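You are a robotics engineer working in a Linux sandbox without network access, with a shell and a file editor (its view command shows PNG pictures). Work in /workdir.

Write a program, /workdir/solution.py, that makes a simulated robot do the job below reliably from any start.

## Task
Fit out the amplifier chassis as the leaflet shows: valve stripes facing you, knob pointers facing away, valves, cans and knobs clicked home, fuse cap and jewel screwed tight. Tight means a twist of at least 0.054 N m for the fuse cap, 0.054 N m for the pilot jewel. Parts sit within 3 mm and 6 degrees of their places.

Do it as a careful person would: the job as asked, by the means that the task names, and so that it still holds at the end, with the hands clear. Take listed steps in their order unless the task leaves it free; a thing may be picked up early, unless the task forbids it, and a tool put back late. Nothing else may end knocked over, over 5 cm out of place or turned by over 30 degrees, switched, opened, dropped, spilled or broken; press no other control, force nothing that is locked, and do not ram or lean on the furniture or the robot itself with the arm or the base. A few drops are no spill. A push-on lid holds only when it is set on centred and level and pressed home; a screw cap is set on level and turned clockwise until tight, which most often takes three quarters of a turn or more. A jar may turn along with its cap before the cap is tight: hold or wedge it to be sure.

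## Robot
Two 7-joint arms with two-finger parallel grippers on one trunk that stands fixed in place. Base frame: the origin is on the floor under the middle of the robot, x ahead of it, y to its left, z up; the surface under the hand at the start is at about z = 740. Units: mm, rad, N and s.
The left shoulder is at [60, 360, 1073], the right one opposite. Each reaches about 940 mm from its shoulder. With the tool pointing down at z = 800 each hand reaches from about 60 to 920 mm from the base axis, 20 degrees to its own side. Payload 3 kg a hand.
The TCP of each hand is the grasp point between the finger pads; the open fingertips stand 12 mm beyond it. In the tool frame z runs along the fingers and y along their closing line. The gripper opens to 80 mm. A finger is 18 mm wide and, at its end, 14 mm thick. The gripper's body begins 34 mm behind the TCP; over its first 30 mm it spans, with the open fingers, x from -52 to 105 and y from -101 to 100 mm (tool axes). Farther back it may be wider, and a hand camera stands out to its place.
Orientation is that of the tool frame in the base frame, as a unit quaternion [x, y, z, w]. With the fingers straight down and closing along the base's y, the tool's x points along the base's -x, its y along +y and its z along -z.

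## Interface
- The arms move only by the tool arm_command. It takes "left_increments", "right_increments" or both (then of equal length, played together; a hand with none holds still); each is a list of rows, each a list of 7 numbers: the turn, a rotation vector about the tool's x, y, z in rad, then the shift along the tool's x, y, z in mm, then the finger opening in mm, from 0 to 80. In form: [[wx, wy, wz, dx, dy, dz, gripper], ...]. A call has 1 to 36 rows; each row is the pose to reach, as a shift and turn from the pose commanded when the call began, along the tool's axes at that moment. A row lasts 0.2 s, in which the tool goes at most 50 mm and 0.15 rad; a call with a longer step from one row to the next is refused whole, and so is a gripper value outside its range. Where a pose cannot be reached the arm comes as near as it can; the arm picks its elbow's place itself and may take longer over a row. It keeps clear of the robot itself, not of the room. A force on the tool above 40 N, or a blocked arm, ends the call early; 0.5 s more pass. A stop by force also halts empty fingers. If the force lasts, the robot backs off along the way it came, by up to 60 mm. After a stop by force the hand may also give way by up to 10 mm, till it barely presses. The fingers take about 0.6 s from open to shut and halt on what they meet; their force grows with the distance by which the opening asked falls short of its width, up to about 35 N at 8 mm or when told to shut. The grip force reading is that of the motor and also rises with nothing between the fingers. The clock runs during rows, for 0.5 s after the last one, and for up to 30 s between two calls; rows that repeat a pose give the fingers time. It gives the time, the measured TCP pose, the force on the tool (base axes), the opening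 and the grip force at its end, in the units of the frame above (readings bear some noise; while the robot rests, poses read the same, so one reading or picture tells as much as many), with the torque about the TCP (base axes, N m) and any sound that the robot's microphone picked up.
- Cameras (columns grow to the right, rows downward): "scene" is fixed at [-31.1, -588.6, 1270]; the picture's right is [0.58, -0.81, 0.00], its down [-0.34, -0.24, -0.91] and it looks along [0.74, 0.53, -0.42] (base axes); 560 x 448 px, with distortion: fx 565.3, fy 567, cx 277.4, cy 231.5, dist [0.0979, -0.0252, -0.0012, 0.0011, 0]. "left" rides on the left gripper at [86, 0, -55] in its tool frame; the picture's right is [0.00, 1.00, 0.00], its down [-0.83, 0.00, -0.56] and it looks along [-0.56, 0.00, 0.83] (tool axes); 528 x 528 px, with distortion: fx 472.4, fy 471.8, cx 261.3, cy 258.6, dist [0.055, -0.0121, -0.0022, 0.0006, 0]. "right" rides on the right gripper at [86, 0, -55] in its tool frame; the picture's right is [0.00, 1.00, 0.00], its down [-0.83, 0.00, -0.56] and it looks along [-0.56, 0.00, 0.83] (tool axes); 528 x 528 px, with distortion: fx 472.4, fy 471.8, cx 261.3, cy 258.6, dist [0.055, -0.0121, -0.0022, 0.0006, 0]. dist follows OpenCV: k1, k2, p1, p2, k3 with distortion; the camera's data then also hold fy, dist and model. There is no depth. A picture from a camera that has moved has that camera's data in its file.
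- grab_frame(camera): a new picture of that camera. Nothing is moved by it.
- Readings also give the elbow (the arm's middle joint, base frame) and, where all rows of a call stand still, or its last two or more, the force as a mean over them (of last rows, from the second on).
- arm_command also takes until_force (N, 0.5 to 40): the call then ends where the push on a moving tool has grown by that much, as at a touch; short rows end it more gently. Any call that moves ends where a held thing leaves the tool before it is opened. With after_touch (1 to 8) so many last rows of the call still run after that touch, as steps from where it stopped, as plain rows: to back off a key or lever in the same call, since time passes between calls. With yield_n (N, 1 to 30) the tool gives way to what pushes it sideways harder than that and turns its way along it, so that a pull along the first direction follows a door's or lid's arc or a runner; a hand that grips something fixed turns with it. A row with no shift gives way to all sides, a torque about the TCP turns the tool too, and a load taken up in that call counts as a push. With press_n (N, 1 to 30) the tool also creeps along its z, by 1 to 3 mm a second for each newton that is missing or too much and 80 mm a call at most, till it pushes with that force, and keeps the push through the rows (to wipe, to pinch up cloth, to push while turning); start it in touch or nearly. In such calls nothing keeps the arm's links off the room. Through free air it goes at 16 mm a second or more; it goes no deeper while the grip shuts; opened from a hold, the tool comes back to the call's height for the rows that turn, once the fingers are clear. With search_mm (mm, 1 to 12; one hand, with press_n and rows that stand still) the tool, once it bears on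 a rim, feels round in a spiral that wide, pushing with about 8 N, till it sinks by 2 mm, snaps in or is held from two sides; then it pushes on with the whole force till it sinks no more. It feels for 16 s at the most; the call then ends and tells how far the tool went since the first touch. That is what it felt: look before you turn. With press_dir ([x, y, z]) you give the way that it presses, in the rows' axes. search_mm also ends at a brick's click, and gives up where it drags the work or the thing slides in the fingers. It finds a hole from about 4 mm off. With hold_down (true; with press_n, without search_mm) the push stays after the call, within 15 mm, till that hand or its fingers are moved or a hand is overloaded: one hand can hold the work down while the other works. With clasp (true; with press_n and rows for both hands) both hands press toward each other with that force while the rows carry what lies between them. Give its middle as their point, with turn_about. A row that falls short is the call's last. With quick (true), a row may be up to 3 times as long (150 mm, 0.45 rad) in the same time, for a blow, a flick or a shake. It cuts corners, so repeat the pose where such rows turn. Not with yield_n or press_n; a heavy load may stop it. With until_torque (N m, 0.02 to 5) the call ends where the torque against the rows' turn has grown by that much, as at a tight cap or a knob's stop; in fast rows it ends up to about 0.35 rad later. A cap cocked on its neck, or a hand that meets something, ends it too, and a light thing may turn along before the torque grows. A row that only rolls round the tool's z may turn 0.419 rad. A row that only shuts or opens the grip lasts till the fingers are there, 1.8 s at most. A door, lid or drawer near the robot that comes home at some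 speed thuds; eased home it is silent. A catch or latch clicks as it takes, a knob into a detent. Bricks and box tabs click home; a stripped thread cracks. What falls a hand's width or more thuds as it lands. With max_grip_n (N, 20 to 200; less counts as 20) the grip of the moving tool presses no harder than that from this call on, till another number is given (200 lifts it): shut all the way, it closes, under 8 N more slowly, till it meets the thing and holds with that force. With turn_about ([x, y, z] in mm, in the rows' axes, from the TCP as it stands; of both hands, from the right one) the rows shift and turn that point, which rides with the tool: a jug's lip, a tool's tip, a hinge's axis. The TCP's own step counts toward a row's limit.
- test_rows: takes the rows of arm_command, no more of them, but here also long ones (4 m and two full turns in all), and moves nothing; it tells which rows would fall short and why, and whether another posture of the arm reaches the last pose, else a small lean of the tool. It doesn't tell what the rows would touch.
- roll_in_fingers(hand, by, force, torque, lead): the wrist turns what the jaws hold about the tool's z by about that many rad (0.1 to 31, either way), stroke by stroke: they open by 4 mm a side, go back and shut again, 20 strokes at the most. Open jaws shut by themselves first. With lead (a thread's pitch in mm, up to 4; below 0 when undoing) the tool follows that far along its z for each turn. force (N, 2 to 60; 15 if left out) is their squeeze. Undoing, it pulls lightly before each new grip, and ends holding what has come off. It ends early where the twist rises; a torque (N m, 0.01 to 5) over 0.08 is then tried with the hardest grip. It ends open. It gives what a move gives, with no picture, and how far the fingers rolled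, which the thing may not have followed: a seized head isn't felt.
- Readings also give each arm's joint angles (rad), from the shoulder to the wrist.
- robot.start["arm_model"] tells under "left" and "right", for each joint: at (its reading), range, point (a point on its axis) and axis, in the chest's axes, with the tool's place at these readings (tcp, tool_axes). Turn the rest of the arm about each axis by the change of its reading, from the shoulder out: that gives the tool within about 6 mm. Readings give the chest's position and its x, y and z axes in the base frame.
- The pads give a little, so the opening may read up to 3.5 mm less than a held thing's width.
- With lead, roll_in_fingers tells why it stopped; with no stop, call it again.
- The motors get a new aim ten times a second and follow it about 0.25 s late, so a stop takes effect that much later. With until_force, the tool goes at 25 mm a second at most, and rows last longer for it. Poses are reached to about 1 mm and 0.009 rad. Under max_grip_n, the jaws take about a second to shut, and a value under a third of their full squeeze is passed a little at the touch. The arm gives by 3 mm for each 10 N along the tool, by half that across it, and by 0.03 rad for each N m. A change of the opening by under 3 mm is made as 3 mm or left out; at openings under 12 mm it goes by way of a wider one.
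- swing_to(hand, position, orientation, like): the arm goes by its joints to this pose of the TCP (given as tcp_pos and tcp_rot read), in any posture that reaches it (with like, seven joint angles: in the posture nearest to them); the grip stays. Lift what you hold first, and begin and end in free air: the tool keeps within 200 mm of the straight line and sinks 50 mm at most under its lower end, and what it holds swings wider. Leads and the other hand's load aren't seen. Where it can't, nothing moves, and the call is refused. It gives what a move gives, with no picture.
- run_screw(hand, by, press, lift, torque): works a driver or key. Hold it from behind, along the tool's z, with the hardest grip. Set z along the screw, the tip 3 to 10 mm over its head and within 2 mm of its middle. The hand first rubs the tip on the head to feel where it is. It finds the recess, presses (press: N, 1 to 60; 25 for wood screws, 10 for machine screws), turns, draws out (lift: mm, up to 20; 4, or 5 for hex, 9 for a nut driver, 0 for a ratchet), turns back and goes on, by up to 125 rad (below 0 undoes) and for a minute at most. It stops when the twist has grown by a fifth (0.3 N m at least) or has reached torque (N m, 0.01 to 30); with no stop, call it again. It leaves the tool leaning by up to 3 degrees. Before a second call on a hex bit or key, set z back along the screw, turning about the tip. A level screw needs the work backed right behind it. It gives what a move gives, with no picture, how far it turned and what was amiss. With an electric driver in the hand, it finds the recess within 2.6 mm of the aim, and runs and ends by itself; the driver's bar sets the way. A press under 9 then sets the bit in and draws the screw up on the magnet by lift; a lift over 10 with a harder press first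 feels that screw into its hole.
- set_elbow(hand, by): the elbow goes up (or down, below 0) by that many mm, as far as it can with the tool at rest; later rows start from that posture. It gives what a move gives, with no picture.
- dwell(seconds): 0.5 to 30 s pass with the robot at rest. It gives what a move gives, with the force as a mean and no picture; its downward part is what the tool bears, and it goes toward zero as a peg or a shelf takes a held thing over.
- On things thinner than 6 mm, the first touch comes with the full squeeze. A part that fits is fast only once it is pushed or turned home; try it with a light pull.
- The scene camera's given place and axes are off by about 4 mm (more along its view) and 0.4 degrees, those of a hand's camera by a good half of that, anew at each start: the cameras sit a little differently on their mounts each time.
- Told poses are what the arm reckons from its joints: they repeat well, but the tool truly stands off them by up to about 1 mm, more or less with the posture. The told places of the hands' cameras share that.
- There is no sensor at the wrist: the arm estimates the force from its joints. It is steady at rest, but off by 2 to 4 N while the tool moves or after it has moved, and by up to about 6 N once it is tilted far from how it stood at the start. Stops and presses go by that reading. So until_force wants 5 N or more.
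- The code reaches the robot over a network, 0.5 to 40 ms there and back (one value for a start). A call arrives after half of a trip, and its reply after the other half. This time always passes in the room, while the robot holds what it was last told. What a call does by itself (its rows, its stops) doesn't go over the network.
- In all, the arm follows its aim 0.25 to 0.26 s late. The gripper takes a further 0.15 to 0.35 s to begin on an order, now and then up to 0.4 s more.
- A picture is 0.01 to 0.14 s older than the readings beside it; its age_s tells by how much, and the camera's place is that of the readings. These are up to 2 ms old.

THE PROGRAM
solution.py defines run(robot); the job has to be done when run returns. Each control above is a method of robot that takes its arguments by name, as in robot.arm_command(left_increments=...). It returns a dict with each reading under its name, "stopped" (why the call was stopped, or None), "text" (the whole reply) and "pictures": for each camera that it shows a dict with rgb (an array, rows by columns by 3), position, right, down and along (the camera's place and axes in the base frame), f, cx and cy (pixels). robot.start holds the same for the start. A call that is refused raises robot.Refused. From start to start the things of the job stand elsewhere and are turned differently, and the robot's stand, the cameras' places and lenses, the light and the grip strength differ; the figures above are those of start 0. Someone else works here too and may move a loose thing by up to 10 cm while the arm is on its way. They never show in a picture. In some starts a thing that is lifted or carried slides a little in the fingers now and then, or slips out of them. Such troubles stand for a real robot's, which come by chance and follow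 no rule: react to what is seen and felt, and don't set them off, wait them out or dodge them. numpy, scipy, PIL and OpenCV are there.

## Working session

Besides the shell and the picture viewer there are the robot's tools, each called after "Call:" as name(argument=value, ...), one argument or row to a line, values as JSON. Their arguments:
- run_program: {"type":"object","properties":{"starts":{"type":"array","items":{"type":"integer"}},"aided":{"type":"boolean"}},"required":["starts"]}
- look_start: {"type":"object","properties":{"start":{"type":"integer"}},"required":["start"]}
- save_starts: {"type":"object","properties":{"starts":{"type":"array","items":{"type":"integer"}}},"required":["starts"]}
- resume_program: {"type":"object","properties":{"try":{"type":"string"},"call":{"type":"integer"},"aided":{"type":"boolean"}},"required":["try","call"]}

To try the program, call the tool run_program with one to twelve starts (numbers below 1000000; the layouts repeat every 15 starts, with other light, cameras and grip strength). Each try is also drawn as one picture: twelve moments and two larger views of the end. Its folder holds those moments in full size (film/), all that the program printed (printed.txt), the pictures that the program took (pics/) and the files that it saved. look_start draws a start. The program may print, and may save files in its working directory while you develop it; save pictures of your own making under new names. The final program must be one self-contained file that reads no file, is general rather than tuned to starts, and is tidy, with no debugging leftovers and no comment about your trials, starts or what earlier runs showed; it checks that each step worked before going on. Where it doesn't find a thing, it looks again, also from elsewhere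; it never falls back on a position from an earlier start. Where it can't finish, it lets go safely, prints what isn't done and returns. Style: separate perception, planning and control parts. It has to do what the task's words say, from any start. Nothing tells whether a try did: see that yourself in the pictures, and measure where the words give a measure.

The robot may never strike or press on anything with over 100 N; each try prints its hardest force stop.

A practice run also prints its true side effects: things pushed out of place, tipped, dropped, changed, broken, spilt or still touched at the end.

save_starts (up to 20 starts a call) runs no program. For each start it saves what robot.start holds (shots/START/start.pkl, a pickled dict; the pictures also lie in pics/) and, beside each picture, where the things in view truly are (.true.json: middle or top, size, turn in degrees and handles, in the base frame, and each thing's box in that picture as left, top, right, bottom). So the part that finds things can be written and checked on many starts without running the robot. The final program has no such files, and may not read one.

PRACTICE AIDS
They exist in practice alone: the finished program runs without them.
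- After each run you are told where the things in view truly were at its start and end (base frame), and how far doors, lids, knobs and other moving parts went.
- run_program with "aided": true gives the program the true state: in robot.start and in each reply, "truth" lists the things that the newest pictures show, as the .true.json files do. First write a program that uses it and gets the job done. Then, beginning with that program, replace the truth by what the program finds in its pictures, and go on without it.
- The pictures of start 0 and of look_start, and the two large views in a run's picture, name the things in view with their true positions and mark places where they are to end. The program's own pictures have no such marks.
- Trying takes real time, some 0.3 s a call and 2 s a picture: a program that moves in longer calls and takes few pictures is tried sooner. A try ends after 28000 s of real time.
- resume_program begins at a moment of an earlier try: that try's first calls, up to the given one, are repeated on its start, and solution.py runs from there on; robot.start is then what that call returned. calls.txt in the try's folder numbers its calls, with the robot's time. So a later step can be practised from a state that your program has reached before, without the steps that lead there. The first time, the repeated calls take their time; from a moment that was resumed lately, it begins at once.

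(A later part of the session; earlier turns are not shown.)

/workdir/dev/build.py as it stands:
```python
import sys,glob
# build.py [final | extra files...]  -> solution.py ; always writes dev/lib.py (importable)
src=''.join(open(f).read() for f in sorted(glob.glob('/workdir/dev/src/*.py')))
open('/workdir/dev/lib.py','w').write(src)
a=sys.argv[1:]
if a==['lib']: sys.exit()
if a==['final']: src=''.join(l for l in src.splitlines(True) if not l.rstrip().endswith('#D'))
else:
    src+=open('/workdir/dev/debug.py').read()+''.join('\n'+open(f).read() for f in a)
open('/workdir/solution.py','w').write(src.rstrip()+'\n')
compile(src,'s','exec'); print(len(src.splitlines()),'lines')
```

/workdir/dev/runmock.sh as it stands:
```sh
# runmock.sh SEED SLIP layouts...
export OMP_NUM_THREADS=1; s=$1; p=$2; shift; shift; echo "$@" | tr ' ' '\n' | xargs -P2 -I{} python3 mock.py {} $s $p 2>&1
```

```bash
cd /workdir/dev; cat src/50_control.py src/55_bench.py
```

```text
# =============================================================================
# Control: one arm
# =============================================================================

class Trouble(Exception):
    """A step did not work out."""


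class Lost(Trouble):
    """A part is not where it was thought to be."""


class Arm:
    """One arm with its gripper and camera."""

    MOST_ROWS = 36
    GIVE = 0.35         # mm by which the arm gives way to each newton along the tool

    def __init__(self, robot, side):
        self.robot, self.side, self.reading = robot, side, robot.start
        self.base, self.jaws, self.mount, self.mat_tone = np.eye(4), WIDE_OPEN, CAMERA, None
        self.chain, self.part, self.sounds = None, None, []
        self.failed = []        # poses at which steps for the present seat have gone wrong
        self.stalls = 0         # tries to park it since that last worked
        self.reckon_from(np.eye(4))

    def reckon_from(self, place):
        """Makes this pose the origin of all poses that the arm takes and tells."""
        start = self.robot.start
        self.base = inverse(place) @ self.base
        chest = frame(np.array(start["chest axes"], float).T, start["chest position"])
        self.chain = Chain(start["arm_model"][self.side], self.base @ chest)

    def read(self, name):
        return np.array(self.reading[f"{self.side}_{name}"], float)

    @property
    def pose(self):
        return self.base @ frame(Rotation.from_quat(self.read("tcp_rot")).as_matrix(), self.read("tcp_pos"))

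    @property
    def joints(self):
        return self.read("joint angles")

    @property
    def opening(self):
        return float(self.read("opening"))

    @property
    def force(self):
        return self.base[:3, :3] @ self.read("force")

    def send(self, control, **arguments):
        try:
            self.reading = control(**arguments)
        except self.robot.Refused as refusal:
            raise Trouble(f"a move of the {self.side} arm was refused: {refusal}") from refusal
        self.sounds += [line for line in self.reading["text"].splitlines() if line.startswith("heard")]
        if self.part and not self.jaws and (not self.grips(self.part.kind) or "left the tool" in (self.reading["stopped"] or "")):
            kind, self.part = self.part.kind, None
            self.set_jaws(kind.width + PLAY)
            raise Lost(f"the {kind.name} left the {self.side} hand")

    def grips(self, kind):
        """Whether the shut jaws stand as far apart as a part of this kind is wide."""
        return max(kind.width - 8, 2.0) < self.opening < (np.hypot(kind.width, kind.length) if kind.family == "small" else kind.width + 4)

    def raise_elbow(self):
        """Brings the elbow, which strays as the hand moves about, back to its highest place."""
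        highest = self.chain.solve(self.pose[None], self.joints, rewind=False)[0][0]
        rise = np.diff(self.chain.forward(np.array([self.joints, highest]))[1][:, 3, 2])[0]
        if rise > 8:
            before, t0 = self.pose, self.reading.get("clock", 0)  #D
            self.send(self.robot.set_elbow, hand=self.side, by=float(rise + 5))
            print('elbow', self.side, 'rise %.0f' % rise, 'off', np.round(self.joints - highest, 2).tolist(), 'moved', np.round(gap(before, self.pose), 2).tolist())  #D

    def command(self, poses, **options):
        """Sends one row for each pose; tells whether all of them ran."""
        for first in range(0, len(poses), self.MOST_ROWS):
            chunk = poses[first:first + self.MOST_ROWS]
            steps = inverse(self.pose) @ chunk
            rows = np.c_[rotation_vector(steps), origin(steps), np.full(len(chunk), self.jaws)]
            self.send(self.robot.arm_command, **{f"{self.side}_increments": rows.tolist()}, **options)
            distance, angle = gap(chunk[-1], self.pose)
            if self.reading["stopped"] or distance > 12 or angle > 4:
                return False
        return True

    def follow(self, path, speed=40.0, turn_speed=7.0, **options):
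        """Goes through the poses of a path after its first, which is about where the tool is."""
        return self.command(paced(np.r_[[self.pose], path[1:]], speed, turn_speed), **options)

    def move(self, goal, speed=40.0, turn_speed=7.0, **options):
        return self.follow(np.array([self.pose, goal]), speed, turn_speed, **options)

    def reach(self, goal, speed=15.0, within=0.25):
        """Moves to a pose in free air, and trims what is left over."""
        for _ in range(3):
            distance, angle = gap(self.pose, goal)
            if (distance < within and angle < within) or not self.move(goal, speed, 5.0):
                break
        return gap(self.pose, goal)[0] < 2.5

    def feel(self, goal, force, speed=5.0):
        """Moves towards a pose until something is in the way, and tells how far short of it that was."""
        for _ in range(4):
            before = gap(self.pose, goal)[0]
            if self.move(goal, speed, until_force=force) or before - gap(self.pose, goal)[0] < 1.0:
                break
        return gap(self.pose, goal)[0]

    def swing_to(self, goal):
        """Goes to a pose by the joints, into about the posture of the start."""
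        goal = inverse(self.base) @ goal
        self.send(self.robot.swing_to, hand=self.side, position=origin(goal).tolist(),
                  orientation=Rotation.from_matrix(goal[:3, :3]).as_quat().tolist(), like=self.chain.home.tolist())

    def stay(self, rows=1, **options):
        return self.command(np.array([self.pose] * rows), **options)

    def set_jaws(self, opening, **options):
        self.jaws = float(min(opening, WIDE_OPEN))
        self.stay(**options)

    def press(self, force, path=None, **options):
        """Pushes straight down, standing or along a path, and then takes the load off again."""
        self.command(np.array([self.pose] * 8) if path is None else path, press_n=force, press_dir=(-self.pose[2, :3]).tolist(), **options)
        print('   pressing', self.force, np.round(self.read("wrist_torque"), 2).tolist())  #D
        self.move(shift(z=self.GIVE * np.clip(self.force[2], 0, force)) @ self.pose, 2.5, until_force=5)

    def resists_twist(self, torque):
        """Whether what is between the fingers holds against this clockwise twist; the jaws end open."""
        self.send(self.robot.roll_in_fingers, hand=self.side, by=0.15, force=20, torque=torque, lead=THREAD_PITCH)
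        return "twist" in (self.reading["stopped"] or "")

    def picture(self):
        return self.robot.grab_frame(camera=self.side)["pictures"][self.side]


# =============================================================================
# Control: moving about the bench and looking at it
# =============================================================================

class Bench:
    """Both arms, and what they know of the things in front of them."""

    PARKS = {"left": shift(380, 560, 1170) @ turn(Y, 180), "right": shift(380, -500, 1170) @ turn(Y, 180)}
    UNEXPLORED = [Solid.box((200, -2000, 0), (2000, 2000, 900)), Solid.box((640, -2000, 0), (2000, 2000, 1030))]
    OVERVIEWS = [(610, 60), (520, -80), (520, 200), (700, 200), (700, -80)]
    SURVEY = {"right": [(-150, -90), (-110, -310), (0, -340), (110, -310)],
              "left": [(-150, 110), (-110, 350), (10, 380), (120, 320)]}

    def __init__(self, robot):
        self.arms = [Arm(robot, side) for side in ("right", "left")]
        self.scene = None

    def other(self, arm):
        return self.arms[arm is self.arms[0]]

    def obstacles(self, arm, *without):
        return (self.scene.obstacles(*without) if self.scene else self.UNEXPLORED) + arm_solids(self.other(arm))

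    def travel(self, arm, goals, costs=0.0, detour=True):
        """Takes a hand to the best of some poses to which there is a way, if need be by way of its parking place."""
        obstacles, goals = self.obstacles(arm), np.reshape(goals, (-1, 4, 4))
        for _ in range(3 if len(goals) else 0):
            arm.raise_elbow()
            joints, effort = postures(arm, goals, obstacles)
            order = np.argsort(effort + costs)[:min(np.isfinite(effort).sum(), 6)]
            way = next(filter(None, (plan_travel(arm, goals[i], joints[i], obstacles) for i in order)), None)
            if way:
                path, room = way
                room = ndimage.minimum_filter1d(room, 3)[1:]
                if arm.part:    # a load is set off gently
                    room = np.minimum(room, 9 + 0.12 * gap(path[0], path[1:])[0] + 0.3 * gap(path[0], path[1:])[1])
                if arm.follow(path, np.clip(1.3 * room, 7, 40), np.clip(0.4 * room, 3, 7)):
                    return arm.raise_elbow()
                print('travel short', arm.side, np.round(gap(path[-1], arm.pose)), np.round(arm.joints, 2).tolist())  #D
                if arm.reading["stopped"]:
                    raise Trouble(f"the {arm.side} arm was stopped on its way")
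            if len(order) and detour and not self.parked(arm):
                print('detour', arm.side)  #D
                self.park(arm)
            elif not way:
                break
        if len(goals) == 1:
            arm.failed.append(goals[0])
        raise Trouble(f"the {arm.side} arm has no way to go")

    def parked(self, arm):
        return gap(arm.pose, arm.base @ self.PARKS[arm.side])[0] < 70

    def park(self, arm):
        """Takes a hand out of the way.  One that keeps finding no path is raised and swung there by its joints."""
        if self.parked(arm):
            return
        yaws, rises = grid((0, -45, 45, -90, 90), (0, 60))
        places = shift(z=rises) @ arm.base @ self.PARKS[arm.side] @ turn(Z, yaws)
        arm.stalls += 1
        if arm.stalls % 3:
            self.travel(arm, places, abs(yaws) / 60 + rises / 60, detour=False)
        else:
            print('SWING', arm.side)  #D
            arm.feel(shift(z=150) @ arm.pose, 8)
            arm.swing_to(places[0])
        arm.stalls = 0

    def view(self, arm):
        hands = [solid.at(arm.pose) for solid in fingers(arm.opening)]
        other = self.other(arm)
        hands += hand_solids(other.pose, other.opening) + link_solids(other.chain, other.joints)
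        return View(arm.picture(), arm.pose, arm.mount, hands, CHASSIS if self.scene else (), arm.mat_tone)

    def look(self, arm, target, distance, tilt=0.0, azimuth=180.0, roll=None, without=()):
        """A view of a target from about the wished side, in a list that is empty if the arm cannot get there."""
        goals, costs = plan_looks(arm, np.array(target, float), distance, tilt, azimuth, roll, self.obstacles(arm, *without))
        try:
            self.travel(arm, goals, costs)
        except Trouble:
            return []
        return [self.view(arm)]

    def find_chassis(self):
        """Makes the chassis the origin of all poses."""
        for arm, around in itertools.product(self.arms, self.OVERVIEWS):
            self.park(self.other(arm))
            for view in self.look(arm, (*around, TABLE_HEIGHT - TABLE_LEVEL), 450, 20, roll=0):
                chassis = find_chassis(view, around)
                if chassis is not None:
                    for each in self.arms:
                        each.reckon_from(chassis)
                    self.scene = Scene()
                    return
        raise Trouble("the chassis is nowhere to be seen")

    def calibrate(self, arm):
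        """Measures where the arm's camera sits on its hand, and where the chassis stands for this arm."""
        own = 1 if arm.side == "left" else -1
        angles = [(34, 180, 0), (34, 230, 50), (34, 130, -50), (8, 180, 0), (25, 180 - own * 90, -own * 90),
                  (12, 180 - own * 20, 180), (48, 180 - own * 20, -own * 20)]
        views = []
        for distance in (270, 320):
            for angle in angles:
                views += self.look(arm, (30, 20, SOCKET_TOP + 1), distance, *angle)
            found = calibrate(views, np.eye(4))
            if found:
                arm.mount = found[0]
                return arm.reckon_from(found[1])
        raise Trouble(f"the {arm.side} camera could not be calibrated")

    def survey_views(self, arm, tilt=0.0):
        self.park(self.other(arm))
        views = [view for spot in self.SURVEY[arm.side] for view in self.look(arm, (*spot, MAT_LEVEL + 1), 370, tilt)]
        if views and arm.mat_tone is None:
            arm.mat_tone = measure_mat_tone(views)
        for view in views:
            view.mat_tone = arm.mat_tone
        return views

    def explore(self):
        """Finds the chassis, calibrates both arms on it, and finds the parts."""
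        self.find_chassis()
        views = []
        for arm in self.arms:
            self.park(self.other(arm))
            self.calibrate(arm)
            views += self.survey_views(arm)
        self.scene.update(views, survey=True)

    def survey(self, tilt):
        self.scene.update([view for arm in self.arms for view in self.survey_views(arm, tilt)], survey=True)

    def inspect(self, arm, part):
        """Looks closely at a part from two sides, and returns it as it is then found."""
        along = 90.0 if stands(part.pose) else heading(frame_along(Z, axis(part.pose), part.middle))
        side = along + (90 if part.kind.family in ("valve", "fuse") or stands(part.pose) else 0)
        distance = 140 + 0.4 * part.kind.length
        for arm, other in ((arm, self.other(arm)), (self.other(arm), arm)):
            self.park(other)
            views = [view for azimuth in (side, side + 180) for view in self.look(arm, part.middle + 6 * Z, distance, 35, azimuth, without=[part])]
            if views:
                break
        else:
            raise Trouble(f"the {part.kind.name} cannot be looked at")
        distance, found = nearest(part, self.scene.update(views))
        if not found:
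            distance, found = nearest(part, self.look_around(arm, part))
        if distance > 25:
            raise Trouble(f"the {part.kind.name} is not where it was")
        if not found.read_mark(views) and part.kind in (KNOB, CAP) and is_reversed(part.kind, found.pose, views):
            found.pose = upended(part.kind, found.pose)
            found.read_mark(views)
        return found

    def look_around(self, arm, part):
        """The parts that are found round the place where one was."""
        views = [view for azimuth in (130, 230) for view in self.look(arm, part.middle + 6 * Z, 320, 15, azimuth)]
        return self.scene.update(views)
```

```bash
cd /workdir/dev; cat src/60_skills.py src/70_task.py
```

```text
# =============================================================================
# Control: handling parts
# =============================================================================

class Hands:
    """The moves by which a part is picked up, shifted, passed on and put down."""

    FAINT = 0.13            # edges that agree less than this with a picture are not those of the part
    SURE = 0.40             # how well they should agree with two pictures before a second hand takes hold

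    def __init__(self, bench):
        self.bench, self.scene = bench, bench.scene

    def take(self, arm, part):
        """Shuts the jaws on a part."""
        arm.set_jaws(0, max_grip_n=200)
        print('take', arm.side, part.kind.name, 'opening', arm.opening)  #D
        if not arm.grips(part.kind):
            arm.failed.append(arm.pose)
            arm.set_jaws(max(arm.opening, part.kind.width) + 8)
            arm.move(arm.pose @ shift(z=-STANDOFF), 12)
            raise Trouble(f"the jaws did not shut on the {part.kind.name}")
        grip = inverse(arm.pose) @ part.pose
        arm.part, part.grip = part, grip if by_its_ends(grip) else squared(grip)
        if part.kind is FUSE and axis(part.grip)[2] > 0:    # it is the same either way up
            part.grip = upended(FUSE, part.grip)

    def let_go(self, arm, play=PLAY):
        part, arm.part = arm.part, None
        part.pose, part.grip = arm.pose @ part.grip, None
        arm.set_jaws(part.kind.width + play)
        return part

    def check_grip(self, arm, *onlookers):
        """Measures how the part lies in the fingers, with the hand's own camera and those of other hands.

        Tells how well that agrees with the pictures, and whether they show the part's mark."""
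        part, views = arm.part, [self.bench.view(each) for each in (arm, *onlookers)]
        grip, agreement = (part.grip, 0.0) if by_its_ends(part.grip) else fit_in_hand(part.kind, arm.pose, part.grip, views)
        print('grip', arm.side, len(views), 'agree %.2f' % agreement, 'moved', apply(grip, part.kind.middle) - apply(part.grip, part.kind.middle), '%.1f deg' % angle_between(axis(grip), axis(part.grip)), GRIP(grip))  #D
        if agreement > self.FAINT:
            part.grip = grip
        part.pose = arm.pose @ part.grip
        mark_shown = part.read_mark(views)
        TRUTH(self.bench, part)  #D
        return agreement, mark_shown

    def pick_up(self, pick):
        arm, part = pick.arm, pick.part
        self.bench.park(self.bench.other(arm))
        arm.set_jaws(pick.opening)
        self.bench.travel(arm, part.pose @ pick.grasp @ shift(z=-STANDOFF))
        view = self.bench.view(arm)
        neighbours = [solid for other in self.scene.loose if other is not part for solid in other.solids()]
        pose, agreement = track(part.kind, part.pose, view, neighbours)
        colour = colour_score(part.kind, pose[None], [Colours(view)])[0][0]
        print('track agree %.2f colour %.2f' % (agreement, colour), 'moved', apply(pose, part.kind.middle) - part.middle)  #D
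        if agreement + 0.5 * colour < 0.25:
            raise Trouble(f"the {part.kind.name} has been moved")
        part.pose = pose
        goal = pose @ pick.grasp
        arm.reach(goal @ shift(z=-STANDOFF + 12), within=0.5)
        short = arm.feel(goal, 9)
        print('descent short %.1f' % short)  #D
        if short > 3.5:
            arm.failed.append(goal)
            arm.move(goal @ shift(z=-STANDOFF), 12)
            raise Trouble(f"the fingers met something on their way to the {part.kind.name}")
        self.take(arm, part)
        self.scene.loose.remove(part)
        arm.follow(plan_lift(arm, self.scene.obstacles()), np.array([5, 10, 15]))
        self.check_grip(arm)

    def drag(self, arm, start, end):
        """Presses the shut fingertips on a part and draws it over the ground."""
        self.bench.park(self.bench.other(arm))
        arm.set_jaws(0)
        self.bench.travel(arm, shift(z=22) @ start)
        arm.feel(shift(z=-8) @ start, 5, 4)
        down = (-arm.pose[2, :3]).tolist()
        arm.stay(3, press_n=5, press_dir=down)
        arm.move(shift(*origin(end) - origin(start)) @ arm.pose, 2, press_n=5, press_dir=down)
        arm.follow(shift(z=np.array([0, 4, 45])) @ arm.pose, np.array([1, 15]))

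    def set_down(self, arm, effort=None):
        """Leaves the held part in the open, where it can be picked up in a better grasp."""
        self.bench.park(self.bench.other(arm))
        pose = plan_set_down(arm, self.bench.arms, self.scene.obstacles(), effort)
        if pose is None:
            raise Trouble(f"there is no room to set the {arm.part.kind.name} down")
        self.bench.travel(arm, shift(z=35) @ pose @ inverse(arm.part.grip))
        self.check_grip(arm)
        goal = pose @ turn(Z, heading(inverse(pose) @ arm.part.pose)) @ inverse(arm.part.grip)
        arm.reach(shift(z=20) @ goal, within=0.5)
        arm.feel(shift(z=-3) @ goal, 6, 3)
        self.scene.loose.append(self.let_go(arm))
        arm.move(arm.pose @ shift(z=-STANDOFF), 12)

    def meet(self, holder, guest, visits):
        """Brings the guest before the held part, for the first of the visits that can be made; returns that one."""
        opening = holder.part.kind.width + PLAY
        guest.set_jaws(opening)
        for visit in visits[:10]:
            meetings = plan_meetings(holder, guest, visit, STANDOFF, opening, self.scene.obstacles())
            for hold, wait in itertools.islice(meetings, 3):
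                try:
                    if max(gap(holder.pose, hold)) > 1:
                        if clearance(hold[None], moving_points(holder), arm_solids(guest), 60)[0] < 50 or gap(holder.pose, guest.pose)[0] < 200:
                            self.bench.park(guest)
                        self.bench.travel(holder, hold)
                    self.bench.travel(guest, wait)
                    return visit
                except Lost:
                    raise
                except Trouble as trouble:
                    print('meet:', trouble)  #D
                    continue
        raise Trouble(f"the hands cannot meet at the {holder.part.kind.name}")

    def hand_over(self, holder, visits):
        """Passes the part to the other hand, unless what that hand sees of it calls for another plan."""
        guest, part = self.bench.other(holder), holder.part
        print('visits', [GRIP(inverse(v)) for v in visits[:3]])  #D
        visit = self.meet(holder, guest, visits)
        planned = part.grip
        if self.check_grip(holder, guest)[0] < self.SURE - 0.03 * len(holder.failed):
            holder.failed.append(holder.pose)
            raise Trouble(f"the {part.kind.name} cannot be made out in the {holder.side} hand")
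        distance, angle = gap(planned @ shift(*part.kind.middle), part.grip @ shift(*part.kind.middle))
        if distance > 6 or angle > 9 or share_part(part.kind, inverse(part.grip), visit[None])[0] < 2:
            return
        goal = part.pose @ visit
        guest.reach(goal @ shift(z=-STANDOFF + 10), within=0.5)
        if guest.feel(goal, 10) > 4:
            guest.failed.append(goal)
            guest.move(goal @ shift(z=-STANDOFF), 12)
            raise Trouble(f"the {guest.side} hand met something on its way to the {part.kind.name}")
        self.take(guest, part)
        holder.part = None
        holder.set_jaws(part.kind.width + PLAY)
        holder.move(holder.pose @ shift(z=-STANDOFF), 12)
        guest.stay()
        self.bench.park(holder)
        self.check_grip(guest)


class Fitter:
    """The moves by which a held part is made fast in its seat."""

    NUDGES = [(0, 0), (1, 0), (-1, 0), (0, 1), (0, -1), (2, 0), (-2, 0)]    # in units of the seat's play, x towards the camera
    PUSH = 26               # N
    SCREW_GRIP = 26         # N; at this the fingers slip long before a thread strips
    TIGHT = 0.08            # N m

    def __init__(self, hands):
        self.hands, self.bench, self.scene, self.redone = hands, hands.bench, hands.scene, []

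    @staticmethod
    def height(arm, seat):
        """How far the held part stands above its seat."""
        return origin(arm.pose @ arm.part.grip)[2] - origin(seat.pose)[2]

    def lift_out(self, arm, seat):
        arm.move(shift(z=seat.entry + 12 - self.height(arm, seat)) @ arm.pose, 5)

    def aim(self, arm, seat):
        """Measures the grip anew above a seat, and returns the tool pose that puts the part on it."""
        part, mark_shown = arm.part, self.hands.check_grip(arm)[1]
        goal = seat.pose @ turn(Z, 0 if seat.kind in MARKED else heading(part.pose)) @ inverse(part.grip)
        room = hand_room(goal[None], seat.kind.width + 6, self.scene.around(seat), floor=-1)[0]
        if room < -1 or not is_final(seat.kind, inverse(part.grip)) or (seat.kind in MARKED and not mark_shown):
            raise Trouble(f"the {seat.kind.name} has slid in the fingers")
        return goal

    def enter(self, arm, seat):
        """Lowers the part until it rests in its seat, trying a little to each side if it does not go in."""
        for attempt, nudge_by in enumerate(self.NUDGES):
            goal = self.aim(arm, seat)
            goal = shift(*apply(turn(Z, heading(goal)), seat.play * np.array([*nudge_by, 0]))) @ goal
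            if not arm.reach(shift(z=seat.entry + 4) @ goal, 6):
                self.lift_out(arm, seat)
                raise Trouble(f"the {arm.side} hand does not get the {seat.kind.name} over its seat")
            arm.feel(shift(z=-1.5) @ goal, 7, 3)
            print('touch at %.1f' % self.height(arm, seat), 'nudge', nudge_by, arm.force)  #D
            if seat.kind is FUSE and attempt > 2 and self.height(arm, seat) > seat.catch:
                arm.press(8, search_mm=2)
            if self.height(arm, seat) < seat.catch:
                return
            self.lift_out(arm, seat)
        raise Trouble(f"the {seat} does not go in")

    def push_home(self, arm, seat):
        """Presses the part until it clicks.  If it sticks, it is rocked about its axis, and gripped anew if it can stand."""
        arm.sounds.clear()
        about = shift(*origin(seat.pose))
        for rock in (0, 2.5, 5):
            if rock:
                arm.press(14, about @ turn(Z, rock * np.sin(np.linspace(0, 2 * np.pi, 17))) @ inverse(about) @ arm.pose)
            if rock and self.height(arm, seat) < seat.entry - 7.5:
                arm.set_jaws(seat.kind.width + 4)
                arm.set_jaws(0)
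            arm.press(30 if rock else self.PUSH)
            print('pressed', rock, 'to %.1f' % self.height(arm, seat), arm.sounds, arm.force)  #D
            if any("snap" in sound or "click" in sound for sound in arm.sounds):
                return
        self.lift_out(arm, seat)
        raise Trouble(f"the {seat} did not click")

    def screw_home(self, arm, seat, stroke):
        """Turns the part clockwise, stroke by stroke, and tells whether it came to hold against the twist asked for."""
        about = frame_along(Z, X, origin(arm.pose @ arm.part.grip))
        start, angles, turned = inverse(about) @ arm.pose, np.linspace(0, -stroke, stroke // 6 + 1), 0.0
        while turned < 2 * THREAD_TURN and len(angles) > 2:
            sunk = np.minimum(turned + angles[0] - angles, THREAD_TURN) / 360 * THREAD_PITCH
            path = about @ turn(Z, angles) @ shift(z=-sunk) @ start
            freest = 2 + twisting_room(path[2:], seat.kind, self.scene.around(seat)).argmax()
            tight = turned >= THREAD_TURN and arm.move(path[freest], turn_speed=7.5) and arm.resists_twist(self.TIGHT)
            if tight:
                path = path[freest - 2:freest + 1]
            if not turned or arm.move(path[0], turn_speed=7.5):
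                arm.set_jaws(0)
                arm.follow(path, turn_speed=7.5, max_grip_n=self.SCREW_GRIP)
                arm.set_jaws(seat.kind.width + 6.5)
                turned += np.ptp(angles)
            else:
                angles = angles[1:]     # the hand met something on its way back
            print('stroke to', turned, 'tight', tight, 'freest', freest, arm.force, arm.sounds)  #D
            if tight:
                return True
        return False

    def look_at_seat(self, arm, seat):
        """The part as the hand's camera shows it in its seat, and whether it is home and turned as it should be."""
        view = self.bench.view(arm)
        if seat.kind is FUSE and holder_is_empty(view):
            raise Lost("the fuse is not in its holder")
        pose, agreement = track(seat.kind, seat.pose, view, self.scene.installed())
        part = Part(seat.kind, pose)
        part.read_mark([view])
        off = inverse(seat.pose) @ part.pose
        print('SEATED', seat, 'agree %.2f' % agreement, 'off', origin(off), 'tilt %.1f yaw %.1f' % (angle_between(axis(off), Z), heading(off)))  #D
        TRUTH(self.bench, part)  #D
        return part, agreement > 0.2 and origin(off)[2] < 2.2 and (not part.marked or abs(heading(off)) < 4.5)

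    def install(self, arm, seat, tool, stroke):
        """Puts the held part on its seat, makes it fast, and checks it; one that sits badly is taken off again."""
        self.bench.park(self.bench.other(arm))
        self.bench.travel(arm, shift(z=seat.entry + 12) @ tool)
        self.enter(arm, seat)
        if seat.fastening == CLICKED:
            self.push_home(arm, seat)
        tight = seat.fastening == SCREWED and self.screw_home(arm, seat, stroke)
        part, seated = self.hands.let_go(arm, 8), arm.pose
        arm.follow(shift(z=np.array([0, 20, 50])) @ seated, np.array([6, 15]))
        seen, right = self.look_at_seat(arm, seat)
        if not (right or tight) and self.redone.count(seat) < 2:
            self.redone.append(seat)
            if seen.marked:
                part.roll(heading(inverse(part.pose) @ seen.pose))
            arm.feel(seated, 9)
            self.hands.take(arm, part)
            self.lift_out(arm, seat)
            raise Trouble(f"the {seat} did not sit right")
        if not right:
            print(f"The {seat} could not be seen to sit right.")
        if seat.fastening == SCREWED and not tight:
            print(f"The {seat} could not be felt to be tight.")
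        self.scene.fitted[seat] = Part(seat.kind, seat.pose)


# =============================================================================
# The job
# =============================================================================

class Job:
    """Fits one part after the other, and gets over what goes wrong on the way."""

    MOST_STEPS = 60         # for one seat
    MOST_PASSES = 11        # from hand to hand, before a part is put down and picked up afresh

    def __init__(self, bench):
        self.bench, self.scene, self.hands = bench, bench.scene, Hands(bench)
        self.fitter = Fitter(self.hands)
        self.surveys, self.unfound = 0, self.scene.missing()
        self.setbacks = 0       # steps that have failed in the present grip; when all means have failed, the count begins anew
        self.passes = 0         # changes of grip that have been tried since the last pick
        self.deadlocks = 0      # looks, for the present seat, that showed no way to pick or drag its part

    @property
    def holder(self):
        return next((arm for arm in self.bench.arms if arm.part), None)

    def plan_pick(self, part, routes):
        """The best pick; for a part that stays hemmed in, one in which the fingers have to feel their way past the clutter."""
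        obstacles = self.scene.obstacles(part)
        pick = plan_pick(self.bench.arms, part, obstacles, routes.effort)
        if pick is None and self.deadlocks > 3:
            return plan_pick(self.bench.arms, part, [solid for solid in obstacles if isinstance(solid, Solid)], routes.effort)
        return pick

    def fetch(self, routes):
        """Picks up the handiest part for a seat, or drags one to where that can be done."""
        parts = [part for part in self.scene.loose if part.kind is routes.kind]
        if not parts or self.scene.missing() > self.unfound:
            self.surveys += 1
            self.bench.survey(15 * (self.surveys % 3))
            self.unfound = self.scene.missing()
            return
        picks = [pick for pick in (self.plan_pick(part, routes) for part in parts) if pick]
        pick = min(picks, key=lambda pick: pick.cost, default=None)
        part = pick.part if pick else parts[0]
        arm = pick.arm if pick else min(self.bench.arms, key=lambda arm: length(arm.chain.points[0] - part.middle))
        part = self.bench.inspect(arm, part)
        TRUTH(self.bench, part)  #D
        pick = self.plan_pick(part, routes)
        print('PICK', pick and (pick.arm.side, GRIP(inverse(pick.grasp)), pick.opening, 'cost %.1f effort %.1f' % (pick.cost, pick.effort)))  #D
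        if pick is None or pick.cost - 1.2 * pick.effort > 9:
            drag = plan_drag(self.bench.arms, part, self.scene.obstacles(part))
            print('DRAG', drag and (drag[0].side, origin(drag[1]), origin(drag[2])))  #D
            if drag:
                self.hands.drag(*drag)
                part.pose = shift(*0.7 * (origin(drag[2]) - origin(drag[1]))) @ part.pose
                return
        if pick is None:
            self.deadlocks += 1
            raise Trouble(f"the {part.kind.name} cannot be got at")
        self.hands.pick_up(pick)

    def step(self, seat, routes):
        """Does what brings a part nearer to its seat; a grip that keeps failing is given up."""
        arm = self.holder
        if arm is None:
            self.passes = 0
            return self.fetch(routes)
        if self.setbacks < 2 and (arm.part.marked or seat.kind not in MARKED):
            seating = plan_seating(arm, seat, arm.part.grip, self.scene.around(seat))
            if seating:
                return self.fitter.install(arm, seat, *seating)
        self.passes += 1
        if self.setbacks < 4 and routes.by_hand and self.passes % self.MOST_PASSES:
            visits = routes.visits(self.bench.other(arm), inverse(arm.part.grip))[0]
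            if len(visits):
                return self.hands.hand_over(arm, visits)
        self.hands.set_down(arm, routes.effort)

    def fit(self, seat):
        """Tells whether the seat got its part."""
        print('=====', seat)  #D
        self.deadlocks = 0
        for arm in self.bench.arms:
            arm.failed.clear()
        routes = Routes(self.bench.arms, seat, self.scene.around(seat))
        for _ in range(self.MOST_STEPS):
            holder = self.holder
            try:
                self.step(seat, routes)
            except (Trouble, ValueError) as trouble:    # the latter when a picture gives nothing to reckon with
                print(f"{seat}: {trouble}")
                if not isinstance(trouble, Trouble): import traceback; print(traceback.format_exc())  #D
                self.setbacks = (self.setbacks + 1) % 6
            if self.holder is None or self.holder is not holder:
                self.setbacks = 0
            if seat in self.scene.fitted:
                return True
            if OVERTIME(): return False  #D
        return False

    def finish(self):
        """Puts down what is still held, and takes both hands away."""
        for arm in self.bench.arms:
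            try:
                if arm.part:
                    self.hands.set_down(arm)
                self.bench.park(arm)
            except Trouble as trouble:
                print(trouble)


def run(robot):
    bench = Bench(robot)
    try:
        bench.explore()
    except Trouble as trouble:
        print(f"Nothing was fitted: {trouble}.")
        return
    job = Job(bench)
    SHOW(bench)  #D
    for seat in SEATS:
        if SKIP(seat): continue  #D
        if not job.fit(seat):
            GIVE_UP(job, seat)  #D
            break
    job.finish()
    missing = [str(seat) for seat in SEATS if seat not in bench.scene.fitted]
    print("Not done: " + ", ".join(missing) if missing else "All parts are fitted.")
```

```bash
cd /workdir/dev; export OMP_NUM_THREADS=1; python3 build.py; (time timeout 540 bash runmock.sh 5 0.04 1 7) 2>&1 | tail -20 | cut -c1-250
```

```text
2778 lines
1 5 seated 16/16 sim 1366 cpu 89 calls 781 pics 174 elbows 16 MB 161 {'slide': 1}
7 5 seated 16/16 sim 1725 cpu 121 calls 947 pics 215 elbows 38 MB 163 {'slide': 3}

real	2m21.422s
user	4m5.960s
sys	0m0.414s
```

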